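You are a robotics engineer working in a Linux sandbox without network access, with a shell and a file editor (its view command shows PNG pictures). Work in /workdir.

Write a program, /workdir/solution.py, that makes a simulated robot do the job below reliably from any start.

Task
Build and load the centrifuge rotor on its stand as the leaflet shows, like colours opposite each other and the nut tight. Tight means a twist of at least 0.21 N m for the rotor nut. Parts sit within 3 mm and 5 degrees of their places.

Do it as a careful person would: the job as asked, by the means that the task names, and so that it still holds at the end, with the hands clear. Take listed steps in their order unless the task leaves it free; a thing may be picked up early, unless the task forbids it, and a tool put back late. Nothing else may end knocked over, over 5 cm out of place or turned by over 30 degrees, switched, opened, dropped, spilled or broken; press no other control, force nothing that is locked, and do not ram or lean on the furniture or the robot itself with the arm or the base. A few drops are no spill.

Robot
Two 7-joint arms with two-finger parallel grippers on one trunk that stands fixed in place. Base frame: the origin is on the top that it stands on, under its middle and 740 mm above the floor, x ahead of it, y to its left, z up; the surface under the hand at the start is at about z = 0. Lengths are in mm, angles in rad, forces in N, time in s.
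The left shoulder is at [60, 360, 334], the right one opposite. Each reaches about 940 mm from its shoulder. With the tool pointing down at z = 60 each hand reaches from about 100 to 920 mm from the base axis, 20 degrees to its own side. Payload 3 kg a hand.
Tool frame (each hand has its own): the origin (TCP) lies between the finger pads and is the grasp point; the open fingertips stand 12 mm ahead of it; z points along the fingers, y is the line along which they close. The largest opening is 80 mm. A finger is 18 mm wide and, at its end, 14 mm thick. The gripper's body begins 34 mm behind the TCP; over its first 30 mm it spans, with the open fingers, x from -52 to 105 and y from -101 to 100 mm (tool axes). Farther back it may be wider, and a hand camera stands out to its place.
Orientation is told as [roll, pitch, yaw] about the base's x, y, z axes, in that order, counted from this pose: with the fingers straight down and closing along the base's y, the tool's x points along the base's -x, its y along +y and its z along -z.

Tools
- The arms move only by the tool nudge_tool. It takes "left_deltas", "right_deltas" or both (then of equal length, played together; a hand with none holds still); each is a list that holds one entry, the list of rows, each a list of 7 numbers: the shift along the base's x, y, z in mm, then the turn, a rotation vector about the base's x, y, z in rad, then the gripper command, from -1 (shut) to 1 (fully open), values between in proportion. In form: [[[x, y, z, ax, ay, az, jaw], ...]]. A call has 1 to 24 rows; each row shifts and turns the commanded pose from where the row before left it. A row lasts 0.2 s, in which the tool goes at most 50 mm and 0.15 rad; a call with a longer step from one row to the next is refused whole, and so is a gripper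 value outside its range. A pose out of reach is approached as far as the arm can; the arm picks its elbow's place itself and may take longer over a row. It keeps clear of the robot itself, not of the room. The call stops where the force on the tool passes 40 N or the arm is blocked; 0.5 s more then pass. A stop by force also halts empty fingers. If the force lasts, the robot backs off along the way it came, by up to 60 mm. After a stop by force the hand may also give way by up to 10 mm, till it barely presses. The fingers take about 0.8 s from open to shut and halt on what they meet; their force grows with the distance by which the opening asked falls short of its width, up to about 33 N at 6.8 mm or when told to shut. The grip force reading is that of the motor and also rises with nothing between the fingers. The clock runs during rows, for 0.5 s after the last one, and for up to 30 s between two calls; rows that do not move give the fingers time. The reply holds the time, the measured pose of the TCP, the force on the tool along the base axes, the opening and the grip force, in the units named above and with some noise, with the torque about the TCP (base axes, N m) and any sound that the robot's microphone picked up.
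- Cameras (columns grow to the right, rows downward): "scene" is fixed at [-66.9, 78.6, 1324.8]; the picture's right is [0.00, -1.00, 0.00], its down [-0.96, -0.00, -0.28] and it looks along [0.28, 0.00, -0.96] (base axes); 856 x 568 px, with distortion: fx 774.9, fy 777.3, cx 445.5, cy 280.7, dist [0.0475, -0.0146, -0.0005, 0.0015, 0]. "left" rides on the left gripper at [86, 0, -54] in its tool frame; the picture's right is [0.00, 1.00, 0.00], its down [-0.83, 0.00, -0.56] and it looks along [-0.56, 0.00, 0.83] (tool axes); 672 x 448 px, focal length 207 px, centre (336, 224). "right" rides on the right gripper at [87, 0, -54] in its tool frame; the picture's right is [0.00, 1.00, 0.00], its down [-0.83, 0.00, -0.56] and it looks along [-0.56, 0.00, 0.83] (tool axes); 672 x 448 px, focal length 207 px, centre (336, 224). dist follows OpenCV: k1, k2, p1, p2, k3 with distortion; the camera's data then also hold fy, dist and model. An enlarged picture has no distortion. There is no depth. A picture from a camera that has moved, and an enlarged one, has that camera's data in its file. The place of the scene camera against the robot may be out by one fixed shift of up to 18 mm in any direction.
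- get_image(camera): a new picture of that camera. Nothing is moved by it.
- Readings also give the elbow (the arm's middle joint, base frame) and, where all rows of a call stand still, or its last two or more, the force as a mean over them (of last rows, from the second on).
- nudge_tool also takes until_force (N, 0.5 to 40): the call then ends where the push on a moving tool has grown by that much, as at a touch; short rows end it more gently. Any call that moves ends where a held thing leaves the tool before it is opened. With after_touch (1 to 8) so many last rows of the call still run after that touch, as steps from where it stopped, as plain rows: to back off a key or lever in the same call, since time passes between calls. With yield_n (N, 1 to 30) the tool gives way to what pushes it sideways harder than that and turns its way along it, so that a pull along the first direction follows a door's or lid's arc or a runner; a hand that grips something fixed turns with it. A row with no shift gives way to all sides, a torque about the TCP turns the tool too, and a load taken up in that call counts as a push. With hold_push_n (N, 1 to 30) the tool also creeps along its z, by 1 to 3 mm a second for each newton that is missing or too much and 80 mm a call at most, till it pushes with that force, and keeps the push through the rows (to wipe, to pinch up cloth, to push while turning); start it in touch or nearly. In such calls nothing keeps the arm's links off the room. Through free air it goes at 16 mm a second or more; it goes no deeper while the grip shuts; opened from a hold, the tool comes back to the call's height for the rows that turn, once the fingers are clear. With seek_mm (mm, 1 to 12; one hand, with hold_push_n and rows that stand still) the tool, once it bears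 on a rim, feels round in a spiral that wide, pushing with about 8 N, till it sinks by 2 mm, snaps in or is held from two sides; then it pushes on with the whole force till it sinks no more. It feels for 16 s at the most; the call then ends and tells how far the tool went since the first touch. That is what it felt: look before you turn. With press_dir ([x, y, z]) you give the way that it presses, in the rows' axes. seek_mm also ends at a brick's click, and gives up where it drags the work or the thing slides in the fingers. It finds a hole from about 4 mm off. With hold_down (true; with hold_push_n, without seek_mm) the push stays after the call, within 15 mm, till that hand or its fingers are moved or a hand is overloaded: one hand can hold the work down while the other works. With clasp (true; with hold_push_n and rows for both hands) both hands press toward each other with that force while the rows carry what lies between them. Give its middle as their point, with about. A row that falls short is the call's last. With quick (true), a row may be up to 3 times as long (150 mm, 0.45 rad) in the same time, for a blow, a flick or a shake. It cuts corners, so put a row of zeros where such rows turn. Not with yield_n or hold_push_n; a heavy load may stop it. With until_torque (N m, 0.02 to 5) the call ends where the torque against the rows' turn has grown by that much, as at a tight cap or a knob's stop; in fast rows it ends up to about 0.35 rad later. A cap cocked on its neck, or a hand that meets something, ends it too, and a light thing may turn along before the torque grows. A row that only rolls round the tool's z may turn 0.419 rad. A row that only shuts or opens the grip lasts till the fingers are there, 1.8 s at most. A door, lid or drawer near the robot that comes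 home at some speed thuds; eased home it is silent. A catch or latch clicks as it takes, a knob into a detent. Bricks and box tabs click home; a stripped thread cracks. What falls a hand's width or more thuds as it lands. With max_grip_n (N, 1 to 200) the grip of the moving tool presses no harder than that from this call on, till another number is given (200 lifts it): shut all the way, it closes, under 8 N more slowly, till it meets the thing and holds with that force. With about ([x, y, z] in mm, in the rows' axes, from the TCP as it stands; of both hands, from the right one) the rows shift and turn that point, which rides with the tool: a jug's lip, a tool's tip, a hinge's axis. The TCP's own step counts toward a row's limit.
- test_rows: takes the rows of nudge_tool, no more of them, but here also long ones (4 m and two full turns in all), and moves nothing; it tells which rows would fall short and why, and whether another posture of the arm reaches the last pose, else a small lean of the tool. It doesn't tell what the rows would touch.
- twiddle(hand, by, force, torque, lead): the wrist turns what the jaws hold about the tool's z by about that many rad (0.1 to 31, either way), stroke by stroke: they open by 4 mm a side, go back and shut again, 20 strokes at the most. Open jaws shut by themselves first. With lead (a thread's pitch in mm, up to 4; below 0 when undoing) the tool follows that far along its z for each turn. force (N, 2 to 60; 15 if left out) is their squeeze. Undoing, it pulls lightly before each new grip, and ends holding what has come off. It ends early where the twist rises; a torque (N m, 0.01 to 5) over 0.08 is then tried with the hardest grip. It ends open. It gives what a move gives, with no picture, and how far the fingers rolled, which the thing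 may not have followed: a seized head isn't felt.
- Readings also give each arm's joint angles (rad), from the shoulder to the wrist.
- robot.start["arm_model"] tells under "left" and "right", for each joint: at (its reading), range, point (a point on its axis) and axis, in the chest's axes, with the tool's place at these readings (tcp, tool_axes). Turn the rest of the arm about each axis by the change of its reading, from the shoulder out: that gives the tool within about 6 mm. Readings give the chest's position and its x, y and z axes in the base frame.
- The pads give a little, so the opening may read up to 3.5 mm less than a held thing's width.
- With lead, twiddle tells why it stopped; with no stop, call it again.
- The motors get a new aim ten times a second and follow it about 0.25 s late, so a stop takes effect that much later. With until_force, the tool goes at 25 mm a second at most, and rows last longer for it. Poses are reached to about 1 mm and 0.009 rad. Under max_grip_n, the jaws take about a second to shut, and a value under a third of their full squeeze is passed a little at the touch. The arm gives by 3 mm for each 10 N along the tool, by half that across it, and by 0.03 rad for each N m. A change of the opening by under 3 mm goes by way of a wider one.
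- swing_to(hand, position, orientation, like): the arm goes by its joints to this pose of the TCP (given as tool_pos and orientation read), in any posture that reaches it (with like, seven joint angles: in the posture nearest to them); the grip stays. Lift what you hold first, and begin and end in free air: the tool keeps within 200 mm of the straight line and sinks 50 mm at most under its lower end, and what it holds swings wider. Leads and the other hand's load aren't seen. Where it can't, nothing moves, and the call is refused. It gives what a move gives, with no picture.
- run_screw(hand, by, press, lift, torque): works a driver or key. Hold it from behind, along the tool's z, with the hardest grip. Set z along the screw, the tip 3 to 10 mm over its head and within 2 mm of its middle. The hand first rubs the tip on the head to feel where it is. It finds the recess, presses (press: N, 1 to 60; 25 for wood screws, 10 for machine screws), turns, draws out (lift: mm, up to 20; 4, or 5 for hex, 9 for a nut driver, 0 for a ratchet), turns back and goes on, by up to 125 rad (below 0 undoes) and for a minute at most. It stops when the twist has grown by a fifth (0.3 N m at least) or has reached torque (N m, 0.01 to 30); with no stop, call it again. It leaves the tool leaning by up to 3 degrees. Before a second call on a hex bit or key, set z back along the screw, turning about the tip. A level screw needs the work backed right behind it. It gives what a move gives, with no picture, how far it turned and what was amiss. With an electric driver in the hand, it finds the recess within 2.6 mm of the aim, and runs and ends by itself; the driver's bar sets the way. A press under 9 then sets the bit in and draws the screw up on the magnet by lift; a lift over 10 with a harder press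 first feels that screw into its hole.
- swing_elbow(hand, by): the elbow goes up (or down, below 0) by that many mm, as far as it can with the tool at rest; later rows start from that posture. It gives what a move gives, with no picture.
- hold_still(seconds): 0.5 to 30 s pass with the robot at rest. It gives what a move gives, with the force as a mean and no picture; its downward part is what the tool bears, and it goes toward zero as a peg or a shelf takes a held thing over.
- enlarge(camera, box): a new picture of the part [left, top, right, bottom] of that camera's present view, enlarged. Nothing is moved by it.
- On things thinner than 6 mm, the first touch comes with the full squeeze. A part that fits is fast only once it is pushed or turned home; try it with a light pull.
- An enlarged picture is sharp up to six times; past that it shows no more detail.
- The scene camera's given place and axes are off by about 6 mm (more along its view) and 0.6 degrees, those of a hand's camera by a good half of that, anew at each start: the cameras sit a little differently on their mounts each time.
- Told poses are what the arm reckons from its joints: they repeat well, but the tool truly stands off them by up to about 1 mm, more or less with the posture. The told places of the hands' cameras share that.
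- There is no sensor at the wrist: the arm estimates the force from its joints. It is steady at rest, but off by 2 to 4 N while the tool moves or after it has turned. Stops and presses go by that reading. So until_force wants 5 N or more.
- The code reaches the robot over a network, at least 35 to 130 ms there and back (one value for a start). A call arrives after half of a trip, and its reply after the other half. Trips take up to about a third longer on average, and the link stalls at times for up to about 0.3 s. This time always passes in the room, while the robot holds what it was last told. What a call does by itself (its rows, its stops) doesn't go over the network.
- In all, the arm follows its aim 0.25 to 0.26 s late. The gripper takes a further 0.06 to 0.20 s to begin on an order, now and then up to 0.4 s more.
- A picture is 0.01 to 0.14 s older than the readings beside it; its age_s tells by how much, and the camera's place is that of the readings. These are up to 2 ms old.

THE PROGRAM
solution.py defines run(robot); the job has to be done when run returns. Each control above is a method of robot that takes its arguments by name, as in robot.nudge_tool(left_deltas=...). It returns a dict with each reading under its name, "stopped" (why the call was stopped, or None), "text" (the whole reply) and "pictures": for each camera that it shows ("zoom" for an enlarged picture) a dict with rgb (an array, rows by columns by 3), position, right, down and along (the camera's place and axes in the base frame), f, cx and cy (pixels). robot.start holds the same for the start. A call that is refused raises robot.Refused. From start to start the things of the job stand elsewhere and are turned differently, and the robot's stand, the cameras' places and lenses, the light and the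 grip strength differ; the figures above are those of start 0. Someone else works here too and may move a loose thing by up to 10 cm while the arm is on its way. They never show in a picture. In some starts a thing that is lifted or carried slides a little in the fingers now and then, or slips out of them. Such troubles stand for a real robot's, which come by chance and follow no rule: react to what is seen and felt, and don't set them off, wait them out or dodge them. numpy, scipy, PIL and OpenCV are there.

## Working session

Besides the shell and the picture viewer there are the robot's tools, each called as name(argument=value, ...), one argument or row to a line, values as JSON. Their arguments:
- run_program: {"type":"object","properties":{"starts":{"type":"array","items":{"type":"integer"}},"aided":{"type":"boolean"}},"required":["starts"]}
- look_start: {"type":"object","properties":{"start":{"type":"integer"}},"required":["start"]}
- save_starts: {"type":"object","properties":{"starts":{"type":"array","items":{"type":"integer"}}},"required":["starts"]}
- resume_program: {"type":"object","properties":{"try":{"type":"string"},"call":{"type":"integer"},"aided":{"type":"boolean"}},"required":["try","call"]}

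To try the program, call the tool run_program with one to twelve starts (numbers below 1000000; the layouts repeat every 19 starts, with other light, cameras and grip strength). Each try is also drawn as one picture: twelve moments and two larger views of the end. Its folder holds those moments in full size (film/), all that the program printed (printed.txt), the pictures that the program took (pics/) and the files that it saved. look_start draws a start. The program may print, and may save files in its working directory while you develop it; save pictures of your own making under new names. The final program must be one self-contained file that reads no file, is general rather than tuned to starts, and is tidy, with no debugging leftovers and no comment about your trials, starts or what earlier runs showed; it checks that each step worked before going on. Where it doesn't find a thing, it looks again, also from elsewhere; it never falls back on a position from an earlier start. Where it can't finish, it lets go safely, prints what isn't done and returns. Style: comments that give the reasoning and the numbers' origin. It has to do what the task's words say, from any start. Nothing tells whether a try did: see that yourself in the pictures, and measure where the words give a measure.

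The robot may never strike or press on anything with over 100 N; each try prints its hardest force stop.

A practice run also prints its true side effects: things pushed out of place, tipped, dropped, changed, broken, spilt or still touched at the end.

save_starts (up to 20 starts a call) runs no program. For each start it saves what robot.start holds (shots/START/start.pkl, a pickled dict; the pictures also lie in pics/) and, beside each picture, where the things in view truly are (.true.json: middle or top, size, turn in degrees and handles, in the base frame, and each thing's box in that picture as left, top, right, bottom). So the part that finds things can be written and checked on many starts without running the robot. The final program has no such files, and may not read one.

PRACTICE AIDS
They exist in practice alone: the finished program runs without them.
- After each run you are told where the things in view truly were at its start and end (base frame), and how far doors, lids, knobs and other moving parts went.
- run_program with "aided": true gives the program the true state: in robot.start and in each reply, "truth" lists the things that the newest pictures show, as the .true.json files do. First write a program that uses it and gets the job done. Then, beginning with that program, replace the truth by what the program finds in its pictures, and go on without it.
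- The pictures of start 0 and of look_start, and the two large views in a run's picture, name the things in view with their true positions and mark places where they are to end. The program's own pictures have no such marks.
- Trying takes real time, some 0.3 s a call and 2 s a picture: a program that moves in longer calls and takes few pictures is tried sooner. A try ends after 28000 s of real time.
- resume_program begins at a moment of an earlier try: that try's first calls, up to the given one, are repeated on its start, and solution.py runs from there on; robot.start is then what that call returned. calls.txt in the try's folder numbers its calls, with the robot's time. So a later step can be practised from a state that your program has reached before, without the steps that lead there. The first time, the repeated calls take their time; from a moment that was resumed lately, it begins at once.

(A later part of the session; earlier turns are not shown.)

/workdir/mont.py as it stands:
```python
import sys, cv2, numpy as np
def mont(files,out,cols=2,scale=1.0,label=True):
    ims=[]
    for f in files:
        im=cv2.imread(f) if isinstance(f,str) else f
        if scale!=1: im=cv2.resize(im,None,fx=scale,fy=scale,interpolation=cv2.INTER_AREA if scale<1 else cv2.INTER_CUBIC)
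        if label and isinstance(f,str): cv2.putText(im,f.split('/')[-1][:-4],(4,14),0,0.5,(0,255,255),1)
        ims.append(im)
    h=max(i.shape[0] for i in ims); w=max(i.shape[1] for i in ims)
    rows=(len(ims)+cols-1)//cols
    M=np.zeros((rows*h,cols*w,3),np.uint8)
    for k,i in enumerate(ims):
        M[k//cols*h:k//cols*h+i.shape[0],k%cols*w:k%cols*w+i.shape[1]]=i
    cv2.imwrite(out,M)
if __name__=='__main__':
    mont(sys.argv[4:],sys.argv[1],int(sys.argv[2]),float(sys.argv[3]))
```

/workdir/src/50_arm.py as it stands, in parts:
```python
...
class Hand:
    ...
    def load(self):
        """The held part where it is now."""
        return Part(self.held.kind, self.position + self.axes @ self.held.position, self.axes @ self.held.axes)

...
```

```bash
cd /workdir && cat src/20_shapes.py; ls runs
```

```text
# ------------------------------------------------------------------------------------------------
# Shapes: what the parts look like from a given eye, and how much room they take
# ------------------------------------------------------------------------------------------------

def segment(a, b, pitch):
    """Points and tangents along a straight edge."""
    a, b = np.array(a, float), np.array(b, float)
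    count = max(2, int(length(b - a) / pitch))
    return a + np.outer((np.arange(count) + 0.5) / count, b - a), np.tile(unit(b - a), (count, 1))


def rod(a, b, radius, spacing):
    """Balls (x, y, z, radius) strung from a to b."""
    a, b = np.array(a, float), np.array(b, float)
    centres = np.linspace(a, b, int(np.ceil(length(b - a) / spacing)) + 1)
    return np.column_stack([centres, np.full(len(centres), radius)])


class Lathe:
    """A turned solid. profile runs (radius, z) up the outside; `drawn` numbers the corners that show as circles."""
    hollow = False

    def __init__(self, profile, drawn, at=(0, 0)):
        self.profile, self.drawn, self.at = np.array(profile, float), drawn, np.array([*at, 0.0])
        # The section as a bitmap of 1/8 mm cells, shaved by 1/4 mm so that no face hides its own edge.
        self.low = self.profile[:, 1].min() - 1
        cells = np.round((self.profile - [0, self.low]) * 8).astype(np.int32)
        section = cv2.fillPoly(np.zeros(cells.max(0)[::-1] + 8, np.uint8), [cells], 1)
        self.section = cv2.erode(section, np.ones((5, 5), np.uint8)) > 0

    def holds(self, points):
        p = points - self.at
        column = np.minimum((np.hypot(p[..., 0], p[..., 1]) * 8).astype(int), self.section.shape[1] - 1)
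        row = np.clip(((p[..., 2] - self.low) * 8).astype(int), 0, self.section.shape[0] - 1)
        return self.section[row, column]

    def edges(self, eye, pitch):
        for radius, z in self.profile[list(self.drawn)]:
            angle = np.linspace(0, 2 * np.pi, max(32, int(2 * np.pi * radius / pitch)), endpoint=False)
            out = np.column_stack([np.cos(angle), np.sin(angle), 0 * angle])
            yield self.at + radius * out + z * UP, np.cross(UP, out)
        # A rising stretch of the profile shows the two lines where the sight grazes it.
        eye = eye - self.at
        for (r0, z0), (r1, z1) in zip(self.profile, self.profile[1:]):
            if z1 - z0 > 4:
                cosine = (r0 + (r1 - r0) * (eye[2] - z0) / (z1 - z0)) / length(eye[:2])
                for angle in bearing(eye) + np.arccos(cosine) * np.array([1, -1]) if abs(cosine) < 1 else ():
                    out = np.array([np.cos(angle), np.sin(angle), 0])
                    yield segment(self.at + r0 * out + z0 * UP, self.at + r1 * out + z1 * UP, pitch)


class Block:
    """A box, or with `hollow` a square hole. Its top edges are drawn, with `sides` the upright ones too."""

    def __init__(self, low, high, hollow=False, sides=False):
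        self.low, self.high, self.hollow, self.sides = np.array(low, float), np.array(high, float), hollow, sides

    def holds(self, points):
        shave = -0.25 if self.hollow else 0.25
        return np.all((points > self.low + shave) & (points < self.high - shave), -1)

    def edges(self, eye, pitch):
        (x0, y0, z0), (x1, y1, z1) = self.low, self.high
        corners = [(x0, y0), (x1, y0), (x1, y1), (x0, y1)]
        for a, b in zip(corners, corners[1:] + corners[:1]):
            yield segment((*a, z1), (*b, z1), pitch)
            if self.sides:
                yield segment((*a, z0), (*b, z0), pitch)
                yield segment((*a, z0), (*a, z1), pitch)


class Kind:
    """A kind of part, drawn upright with its foot at the origin.

    radius is that of the round at its top, where it is gripped, and hold the TCP's height in that
    grip. hull lists cylinders (x, y, radius, z0, z1) that cover it. levels are the heights at which
    the survey looks for its colour, and rest is how far over the bench its foot is while loose.
    A square one fits in four turns only. crisp is the share of its outline that is as drawn.
    One that can topple has a slope: that of its axis when it lies on its shank and its top round.
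    """

    def __init__(self, name, colour, solids, height, radius, hold=None, hull=None, levels=None,
                 rest=0, square=False, reach=None, crisp=1.0, slope=None):
        self.name, self.colour, self.solids = name, colour, solids
        self.height, self.radius, self.hold = height, radius, hold
        self.hull, self.levels = hull or [(0, 0, radius, 0, height)], levels or [height]
        self.rest, self.square, self.reach = rest, square, reach or radius
        self.crisp, self.slope = crisp, slope


def cup(name, colour, height, radius, shank, foot, bore):
    """Buckets and adapters: a shank with a chamfered foot under a flange 12 mm high."""
    profile = [(0, 0), (shank - foot, 0), (shank, foot), (shank, height - 11.7), (radius, height - 11.7),
               (radius, height), (bore + 1.5, height), (bore, height - 1.5), (bore, 2), (0, 2)]
    return Kind(name, colour, [Lathe(profile, (2, 4, 5, 7))], height, radius, height + 2,
                [(0, 0, shank, 0, height), (0, 0, radius, height - 12, height)], [6, height / 2, height],
                slope=(radius - shank) / (height - 11.7 - foot))


# All sizes are measured in enlarged pictures of the kit from several sides. Each hold leaves the
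# fingertips just above the face that the part comes to rest on.
RINGS = 63 * np.array([X, Y, -X, -Y])
STAND = Kind("stand", "teal",
             [Block((-70, -70, 0), (70, 70, 12)), Block((-7, -7, 100), (7, 7, 119), sides=True),
              Lathe([(0, 11), (22, 11), (22, 23), (14, 30), (14, 100), (0, 100)], (2, 4)),
              Lathe([(0, 119), (4, 119), (4, 144.5), (3, 146), (0, 146)], (3,))], 146, 4, None,
             [(0, 0, 22, 0, 30), (0, 0, 14, 0, 100), (0, 0, 10, 0, 122), (0, 0, 4, 0, 146)], [11],
             square=True, reach=100)
YOKE = Kind("yoke", "grey",
            [Block((-41, -11, 0), (41, 11, 10)), Block((-11, -41, 0), (11, 41, 10)),
             Lathe([(0, 0), (18.8, 0), (18.8, 28), (0, 28)], (2,))]
            + [Lathe([(18.5, 0), (25, 0), (25, 10), (20, 10), (18.5, 8.5)], (2, 4), ring[:2]) for ring in RINGS]
            + [Block((-7.15, -7.15, 0), (7.15, 7.15, 28), hollow=True)], 28, 19, 25,
            [(0, 0, 19, 0, 28)] + [(*(share * ring[:2]), r, 0, 10) for ring in RINGS for share, r in ((0.5, 14), (1, 25))],
            [10], square=True, reach=88)
WASHER = Kind("washer", "gold", [Lathe([(4.5, 0), (16.83, 0), (16.83, 8), (4.5, 8)], (1, 2, 3))], 8, 17, 13.5)
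NUT = Kind("nut", "black", [Lathe([(4.3, 0), (11, 0), (11, 4.7), (14.8, 4.7), (14.8, 16), (4.3, 16)], (3, 4, 5))],
           16, 15, 16, crisp=0.65)  # the knurl's flutes aren't drawn
BUCKET = cup("bucket", "black", 85, 22.35, 17.4, 4.2, 14.45)
RED = cup("red adapter", "red", 46, 17.4, 14, 1.8, 9.1)
GREEN = cup("green adapter", "green", 46, 17.4, 14, 1.8, 6.1)
TUBE = Kind("tube", "purple",
            [Lathe([(0, 0), (2.7, 0), (8, 22), (8.2, 108.5), (10.85, 108.5), (10.85, 119.5), (0, 119.5)], (1, 4, 5))],
            120, 11, 116, [(0, 0, 8.5, 0, 120), (0, 0, 11, 108, 120)], [115],
            rest=4, slope=0.03, crisp=0.8)  # the clear body hardly shows


def screen(*blocks):
    """A kind of thing that matters only in what it hides."""
    return Kind("screen", None, blocks, 0, 0)


class Part:
    """A thing of some kind at a pose; position is the middle of its foot."""

    def __init__(self, kind, position, axes=np.eye(3)):
        self.kind, self.position, self.axes = kind, np.array(position, float), np.array(axes, float)

    def at(self, points):
        return self.position + np.asarray(points, float) @ self.axes.T

    @property
    def top(self):
        return self.at(self.kind.height * UP)

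    @property
    def yaw(self):
        return bearing(self.axes[:, 0])

    @property
    def lying(self):
        return lean(self.axes[:, 2]) > 1

    def moved(self, twist, pivot):
        rotation = turn(twist[3:])
        return Part(self.kind, pivot + rotation @ (self.position - pivot) + twist[:3], rotation @ self.axes)

    def holds(self, points):
        p = (points - self.position) @ self.axes
        inside = np.zeros(p.shape[:-1], bool)
        for solid in self.kind.solids:
            inside = inside & ~solid.holds(p) if solid.hollow else inside | solid.holds(p)
        return inside

    def corners(self):
        """Points round the part, to frame a picture of it."""
        reach = self.kind.reach
        return self.at([(reach * np.cos(a), reach * np.sin(a), 0) for a in np.arange(8) * np.pi / 4]
                       + [(self.kind.radius * np.cos(a), self.kind.radius * np.sin(a), self.kind.height)
                          for a in np.arange(8) * np.pi / 4])

    def balls(self):
        """Balls that cover the part, near enough for a check of the way."""
        strings = [rod(self.at((x, y, min(z0 + r / 2, z1))), self.at((x, y, max(z1 - r / 2, z0))), r, r)
                   if z1 - z0 > r else
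                   np.vstack([rod(self.at((x + dx, y + dy, (z0 + z1) / 2)), self.at((x - dx, y - dy, (z0 + z1) / 2)),
                                  (z1 - z0) / 2 + 1, r) for dx, dy in (r - 4) * np.array([(1, 0), (0, 1), (.7, .7), (.7, -.7)])])
                   for x, y, r, z0, z1 in self.kind.hull]
        return np.vstack(strings)

    def outline(self, view, others=(), pitch=1.5):
        """Points and tangents, in the part's own axes, of the edges that show in a view."""
        eye = (view.eye - self.position) @ self.axes
        edges = [edge for solid in self.kind.solids for edge in solid.edges(eye, pitch)]
        points, tangents = (np.vstack(column) for column in zip(*edges))
        world = self.at(points)
        steps = np.concatenate([np.arange(0.4, 6, 0.8), np.arange(6, 180, 2.5)])
        sight = world[:, None] + unit(view.eye - world)[:, None] * steps[:, None]
        shown = view.shows(view.project(world))
        for part in (self, *others):
            shown[shown] = ~part.holds(sight[shown]).any(1)
        return points[shown], tangents[shown]


002_start1
003_start2
003_start5
004_start0
005_start0
006_start0
007_start5
008_start5
009_start10
010_start10
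011_start0
012_start20
013_start19
013_start21
013_start22
013_start23
013_start24
013_start25
013_start26
013_start27
013_start28
014_start29
014_start30
014_start31
014_start32
014_start33
014_start34
014_start35
014_start36
014_start37
015_start19
016_start19
017_start19
017_start23
018_start19
019_start19
019_start23
019_start25
020_start19
021_start19
022_start20
022_start21
022_start22
022_start24
023_start24
024_start24
025_start24
026_start24
027_start24
028_start24
029_start24
030_start24
031_start41
031_start48
031_start49
031_start53
032_start53
033_start53
034_start53
035_start53
036_start53
037_start53
038_start53
039_start53
040_start53
041_start53
042_start64
042_start65
042_start66
042_start69
042_start70
042_start71
042_start73
042_start74
042_start75
043_start65
```

```bash
cd /workdir && grep -n -A22 "plan_pick yoke \[17[89]" runs/042_start69/log.txt | cut -c1-260 | tail -32; python3 mont.py /tmp/m.png 2 0.9 runs/042_start69/fit017.jpg runs/042_start69/fit018.jpg runs/042_start69/fit020.jpg runs/042_start69/fit021.jpg
```

```text
(no output)
```

View /tmp/m.png

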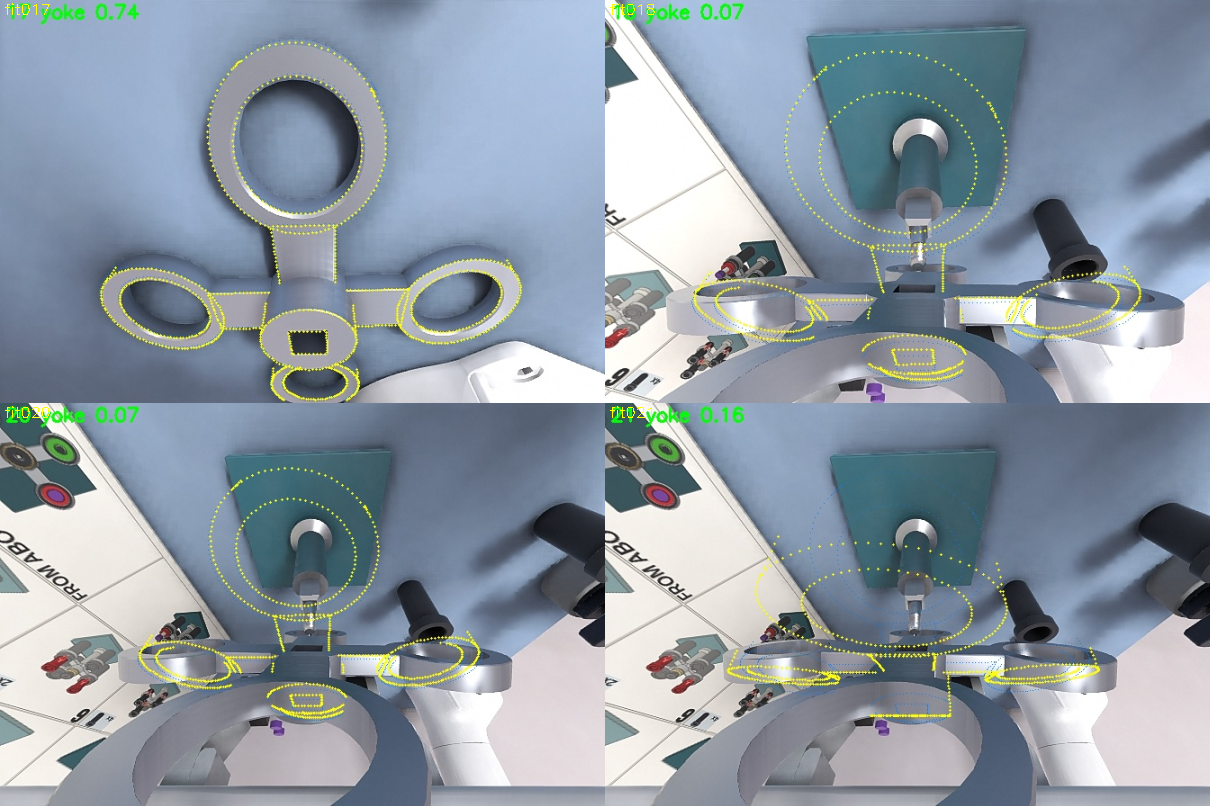

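```bash
cd /workdir && grep -n -B3 -A26 "fit 17 " runs/042_start69/log.txt | cut -c1-250; grep -n "" runs/042_start69/calls.txt | awk -F: '$1>205 && $1<260' | cut -c1-200 | head -5; ls runs/042_start69/film
```

```text
42-[362] plan_pick green adapter LATER [321.23, -249.0, 0.0] left yaw -60.0 lean 0.0 cost 0.0 [1.17, 0.66, 0.0, 1.76, -0.0, 0.72, 0.12] cpu 0.59
43-[362] STEP 0 yoke call 227
44-[362] plan_pick yoke [176.74, 261.72, 0.0] right yaw -255.0 lean 13.0 cost 2.69 [1.17, 0.6, 0.2, 2.04, -0.02, 0.31, -0.49] cpu 2.43
45:[392]   fit 17 yoke 0.74 top [176.57, 262.21, 28.0] d [-0.17, 0.49, 0.0] turn [0.0, 0.0, 0.61]
46-[398]   glide right at [176.3, 261.9, 52.0] miss [-0.27, -0.31, 0.28] rot [0.11, -0.38, -0.07] F [0.0, 2.1, -0.2] w 54.0
47-[400]   glide right at [176.7, 262.4, 26.5] miss [0.13, 0.19, -0.22] rot [-0.04, 0.16, -0.05] F [0.1, -0.8, 0.9] w 54.0
48-[402]   glide right at [177.2, 262.4, 70.9] miss [0.5, 0.3, -0.5] rot 0 F [0.7, -1.1, -5.8] w 37.6
49-[402] plan_put held [5.8, 0.04, 25.75] right yaw 88.1 lean 13.01 cost 0.37 [0.82, -0.16, -0.05, 2.72, 0.36, 0.44, -1.08] cpu 0.02
50-[407]   fit 18 yoke 0.07 top [365.63, -59.67, 188.12] d [0.41, -0.01, -2.08] turn [-0.0, 0.0, 0.04]
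51-[407]   fit 19 yoke 0.1 top [366.07, -56.39, 197.08] d [0.85, 3.27, 4.88] turn [-6.48, 0.24, -0.35]
52-[407]   fit 20 yoke 0.07 top [365.36, -59.66, 188.15] d [0.15, -0.0, -2.05] turn [-0.0, -0.0, -0.12]
53-[407]   fit 21 yoke 0.16 top [366.13, -56.49, 193.91] d [0.91, 3.16, 1.71] turn [-16.38, 0.54, 0.15]
54-[407] PRINT Setback at the yoke: the yoke is not in the fingers as it was.
55-[414]   glide right at [364.6, -59.1, 285.4] miss [-0.7, 0.7, -0.2] rot 0 F [-0.9, -2.0, -4.4] w 37.6
56-[414] plan_put held [5.8, 0.04, 25.75] right yaw 73.09 lean 13.01 cost 0.03 [1.21, 0.59, 0.01, 2.05, 0.03, 0.28, -0.08] cpu 0.05
57-[420]   fit 22 yoke 0.06 top [274.76, 237.58, 73.31] d [-0.39, 0.12, 2.21] turn [0.0, 0.0, -0.08]
58-[420]   fit 23 yoke 0.1 top [275.6, 237.18, 73.03] d [0.45, -0.28, -0.07] turn [3.87, -1.2, -0.66]
59-[420]   fit 24 yoke 0.06 top [275.19, 237.45, 73.12] d [0.04, -0.01, 2.02] turn [0.0, 0.0, -0.43]
60-[420]   fit 25 yoke 0.11 top [278.16, 245.34, 90.05] d [3.02, 7.88, 16.95] turn [-9.23, 2.77, 0.41]
61-[424]   glide right at [274.7, 236.6, 61.1] miss [-0.35, -0.24, -0.3] rot [-0.03, -0.11, 0.02] F [1.4, -0.7, -2.1] w 37.2
62-[427]   STOP right stopped in row 11 (right hand): the force on the tool changed by as much as was asked; the commanded pose now lies on the row's line, as far along as the tool got [274.8, 237.4, 28.4] F [-0.1, -1.6, -1.8] w 37.2 []
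63-[427]   glide right at [274.8, 237.4, 28.4] miss [-0.25, 0.56, 4.0] rot [0.03, 0.11, -0.05] F [-0.1, -1.6, -1.8] w 37.2
64-[430]   glide right at [274.6, 237.4, 59.0] miss [-0.2, 0.1, 0.6] rot 0 F [-1.2, -1.5, -1.6] w 54.2
65-[430] put_down [275.0, 237.0, 0.0] cpu 2.82
66-[453]   NOTE reach left [225.0, 104.0, 300.0] True [0.46, -0.87, 0.53, 2.82, 0.44, 1.16, -2.28] cpu 0.3
67-[482]   fit 26 stand 0.76 top [365.01, -59.78, 146.0] d [-0.01, 0.2, 0.0] turn [0.0, 0.0, -0.09]
68-[482] look_around mounts [[0.1, -0.1, -0.6, -0.6, 3.2, 2.9], [3.5, 0.3, -2.0, 4.6, 1.4, -3.0]] [('yoke', 275, 237), ('bucke', 229, 28), ('bucke', 552, -305), ('bucke', 104, -64), ('bucke', 313, -317), ('tube', 448, 302), ('tube', 445, 254), ('red 
69-[482] plan_pick bucket LATER [228.97, 27.74, 0.0] right yaw 0.0 lean 0.0 cost 0.07 [1.16, 0.03, 0.0, 2.66, -0.0, 0.46, 1.16] cpu 0.51
70-[482] plan_pick red adapter LATER [419.43, -221.62, 0.0] left yaw -15.0 lean 0.0 cost 0.03 [1.02, 0.71, 0.0, 1.66, -0.0, 0.77, 0.76] cpu 0.58
71-[482] plan_pick green adapter LATER [321.2, -248.99, 0.0] left yaw -60.0 lean 0.0 cost 0.0 [1.17, 0.66, 0.0, 1.76, -0.0, 0.72, 0.12] cpu 0.65
206:206 336.9 s swing_to
207:207 339.2 s swing_to
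208:208 340.8 s swing_to
209:209 341.6 s nudge_tool
210:210 341.7 s get_image
00_0s.png
01_36s.png
02_76s.png
03_151s.png
04_234s.png
05_351s.png
06_538s.png
07_743s.png
08_973s.png
09_1205s.png
10_1410s.png
11_1569s.png
```

```bash
cd /workdir && ls runs/042_start69/pics | head -80 | tr '\n' ' '; python3 - <<'E'
import cv2,glob
fs=sorted(glob.glob('/workdir/runs/042_start69/pics/*.png'))
print(len(fs))
E
grep -n "get_image\|enlarge" runs/042_start69/calls.txt | awk -F: '$1>225 && $1<262'
```

```text
000_left.json 000_left.png 000_right.json 000_right.png 000_scene.json 000_scene.png 008_left.json 008_left.png 012_left.json 012_left.png 017_left.json 017_left.png 020_left.json 020_left.png 024_left.json 024_left.png 032_right.json 032_right.png 036_right.json 036_right.png 041_right.json 041_right.png 044_right.json 044_right.png 048_right.json 048_right.png 052_zoom.json 052_zoom.png 055_zoom.json 055_zoom.png 059_zoom.json 059_zoom.png 062_zoom.json 062_zoom.png 066_zoom.json 066_zoom.png 069_zoom.json 069_zoom.png 077_zoom.json 077_zoom.png 080_zoom.json 080_zoom.png 084_zoom.json 084_zoom.png 087_zoom.json 087_zoom.png 091_zoom.json 091_zoom.png 094_zoom.json 094_zoom.png 103_right.json 103_right.png 104_zoom.json 104_zoom.png 113_left.json 113_left.png 116_left.json 116_left.png 121_left.json 121_left.png 124_left.json 124_left.png 127_left.json 127_left.png 135_right.json 135_right.png 139_right.json 139_right.png 143_right.json 143_right.png 147_right.json 147_right.png 150_right.json 150_right.png 154_zoom.json 154_zoom.png 170_left.json 170_left.png 173_left.json 173_left.png 213
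227:227 362.3 s enlarge
232:232 392.0 s get_image
233:233 395.9 s enlarge
241:241 407.2 s enlarge
242:242 408.5 s enlarge
248:248 420.6 s enlarge
249:249 421.8 s enlarge
259:259 437.5 s get_image
```

```bash
cd /workdir && python3 mont.py /tmp/m.png 2 1.1 runs/042_start69/pics/020_left.png runs/042_start69/pics/024_left.png runs/042_start69/pics/232_right.png runs/042_start69/pics/048_right.png
```

```text
[ WARN:0@0.070] global loadsave.cpp:275 findDecoder imread_('runs/042_start69/pics/232_right.png'): can't open/read file: check file path/integrity
Traceback (most recent call last):
  File "/workdir/mont.py", line 16, in <module>
    mont(sys.argv[4:],sys.argv[1],int(sys.argv[2]),float(sys.argv[3]))
    ~~~~^^^^^^^^^^^^^^^^^^^^^^^^^^^^^^^^^^^^^^^^^^^^^^^^^^^^^^^^^^^^^^
  File "/workdir/mont.py", line 6, in mont
    if scale!=1: im=cv2.resize(im,None,fx=scale,fy=scale,interpolation=cv2.INTER_AREA if scale<1 else cv2.INTER_CUBIC)
                    ~~~~~~~~~~^^^^^^^^^^^^^^^^^^^^^^^^^^^^^^^^^^^^^^^^^^^^^^^^^^^^^^^^^^^^^^^^^^^^^^^^^^^^^^^^^^^^^^^^
cv2.error: OpenCV(4.12.0) /io/opencv/modules/imgproc/src/resize.cpp:4208: error: (-215:Assertion failed) !ssize.empty() in function 'resize'
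```

View /tmp/m.png

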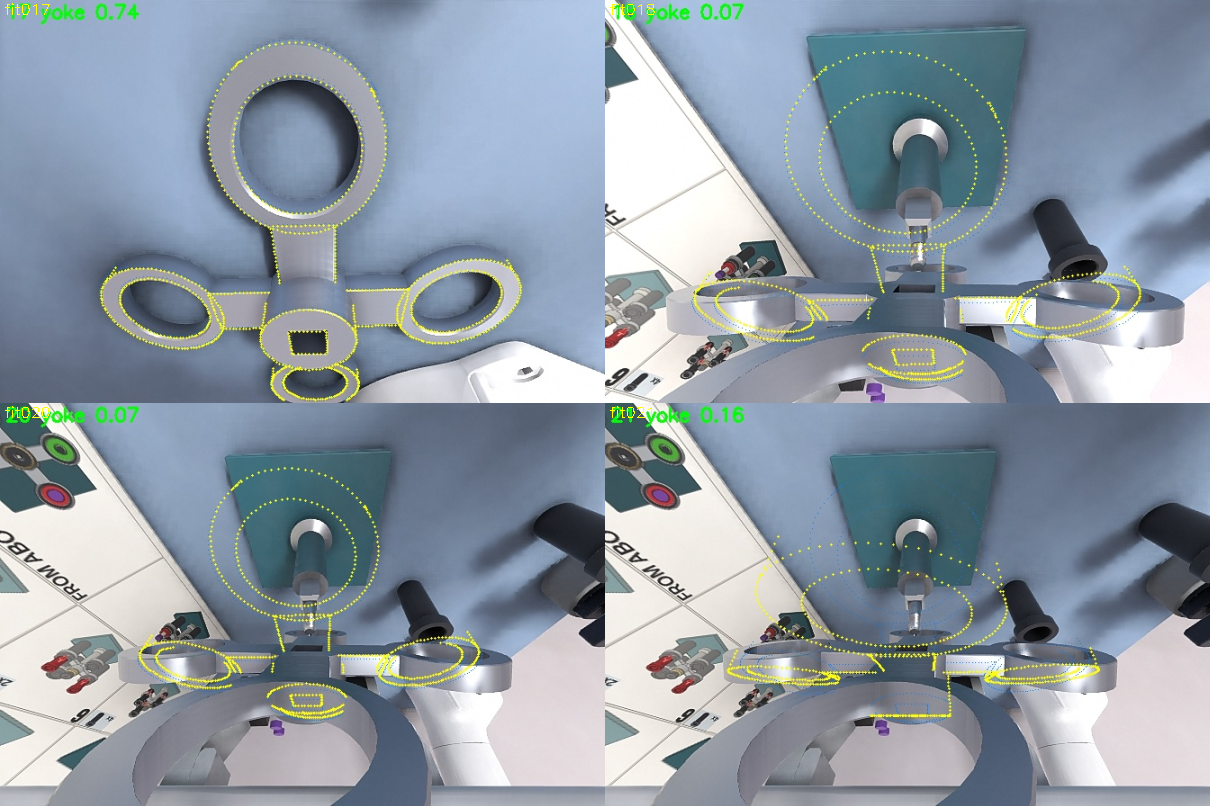

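```bash
cd /workdir && ls runs/042_start69/pics/2[23]*png; f=$(ls runs/042_start69/pics/23*_right.png | head -1); python3 mont.py /tmp/m.png 2 1.1 runs/042_start69/pics/020_left.png runs/042_start69/pics/024_left.png $f runs/042_start69/pics/048_right.png
```

```text
runs/042_start69/pics/225_left.png
runs/042_start69/pics/228_left.png
runs/042_start69/pics/232_left.png
runs/042_start69/pics/235_left.png
runs/042_start69/pics/239_left.pngls: cannot access 'runs/042_start69/pics/23*_right.png': No such file or directory
```

```bash
cd /workdir && ls runs/042_start69/pics/*png | sed 's/.*\///' | tr '\n' ' ' | cut -c1-1200; python3 - <<'E'
import json,glob,numpy as np
for f in sorted(glob.glob('/workdir/runs/042_start69/pics/*_right.json')):
    d=json.load(open(f)); p=d.get('position')
    if abs(p[0]-200)<120 and p[1]>100: print(f,np.round(p))
E
```

```text
000_left.png 000_right.png 000_scene.png 008_left.png 012_left.png 017_left.png 020_left.png 024_left.png 032_right.png 036_right.png 041_right.png 044_right.png 048_right.png 052_zoom.png 055_zoom.png 059_zoom.png 062_zoom.png 066_zoom.png 069_zoom.png 077_zoom.png 080_zoom.png 084_zoom.png 087_zoom.png 091_zoom.png 094_zoom.png 103_right.png 104_zoom.png 113_left.png 116_left.png 121_left.png 124_left.png 127_left.png 135_right.png 139_right.png 143_right.png 147_right.png 150_right.png 154_zoom.png 170_left.png 173_left.png 178_left.png 181_left.png 184_left.png 192_right.png 195_right.png 199_right.png 203_right.png 206_right.png 209_zoom.png 225_left.png 228_left.png 232_left.png 235_left.png 239_left.png 247_right.png 250_right.png 255_right.png 258_right.png 261_right.png 265_zoom.png 271_right.png 272_zoom.png 280_zoom.png 281_zoom.png 288_zoom.png 289_zoom.png 300_left.png 303_left.png 307_left.png 310_left.png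 313_left.png 321_right.png 324_right.png 328_right.png 331_right.png 334_right.png 337_zoom.png 341_zoom.png 344_zoom.png 347_zoom.png 352_right.png 353_zoom.png 363_zoom.png 364_zoom.png 371_zoom.png 376_right.png 377_zoom.png 387_zoom.png 388_zoom.png 395_zoom.png
/workdir/runs/042_start69/pics/103_right.json [281. 234. 123.]
/workdir/runs/042_start69/pics/271_right.json [202. 169. 104.]
/workdir/runs/042_start69/pics/352_right.json [252. 154. 123.]
```

```bash
cd /workdir && python3 mont.py /tmp/m.png 2 1.1 runs/042_start69/pics/020_left.png runs/042_start69/pics/024_left.png runs/042_start69/pics/271_right.png runs/042_start69/pics/048_right.png
```

```text
(no output)
```

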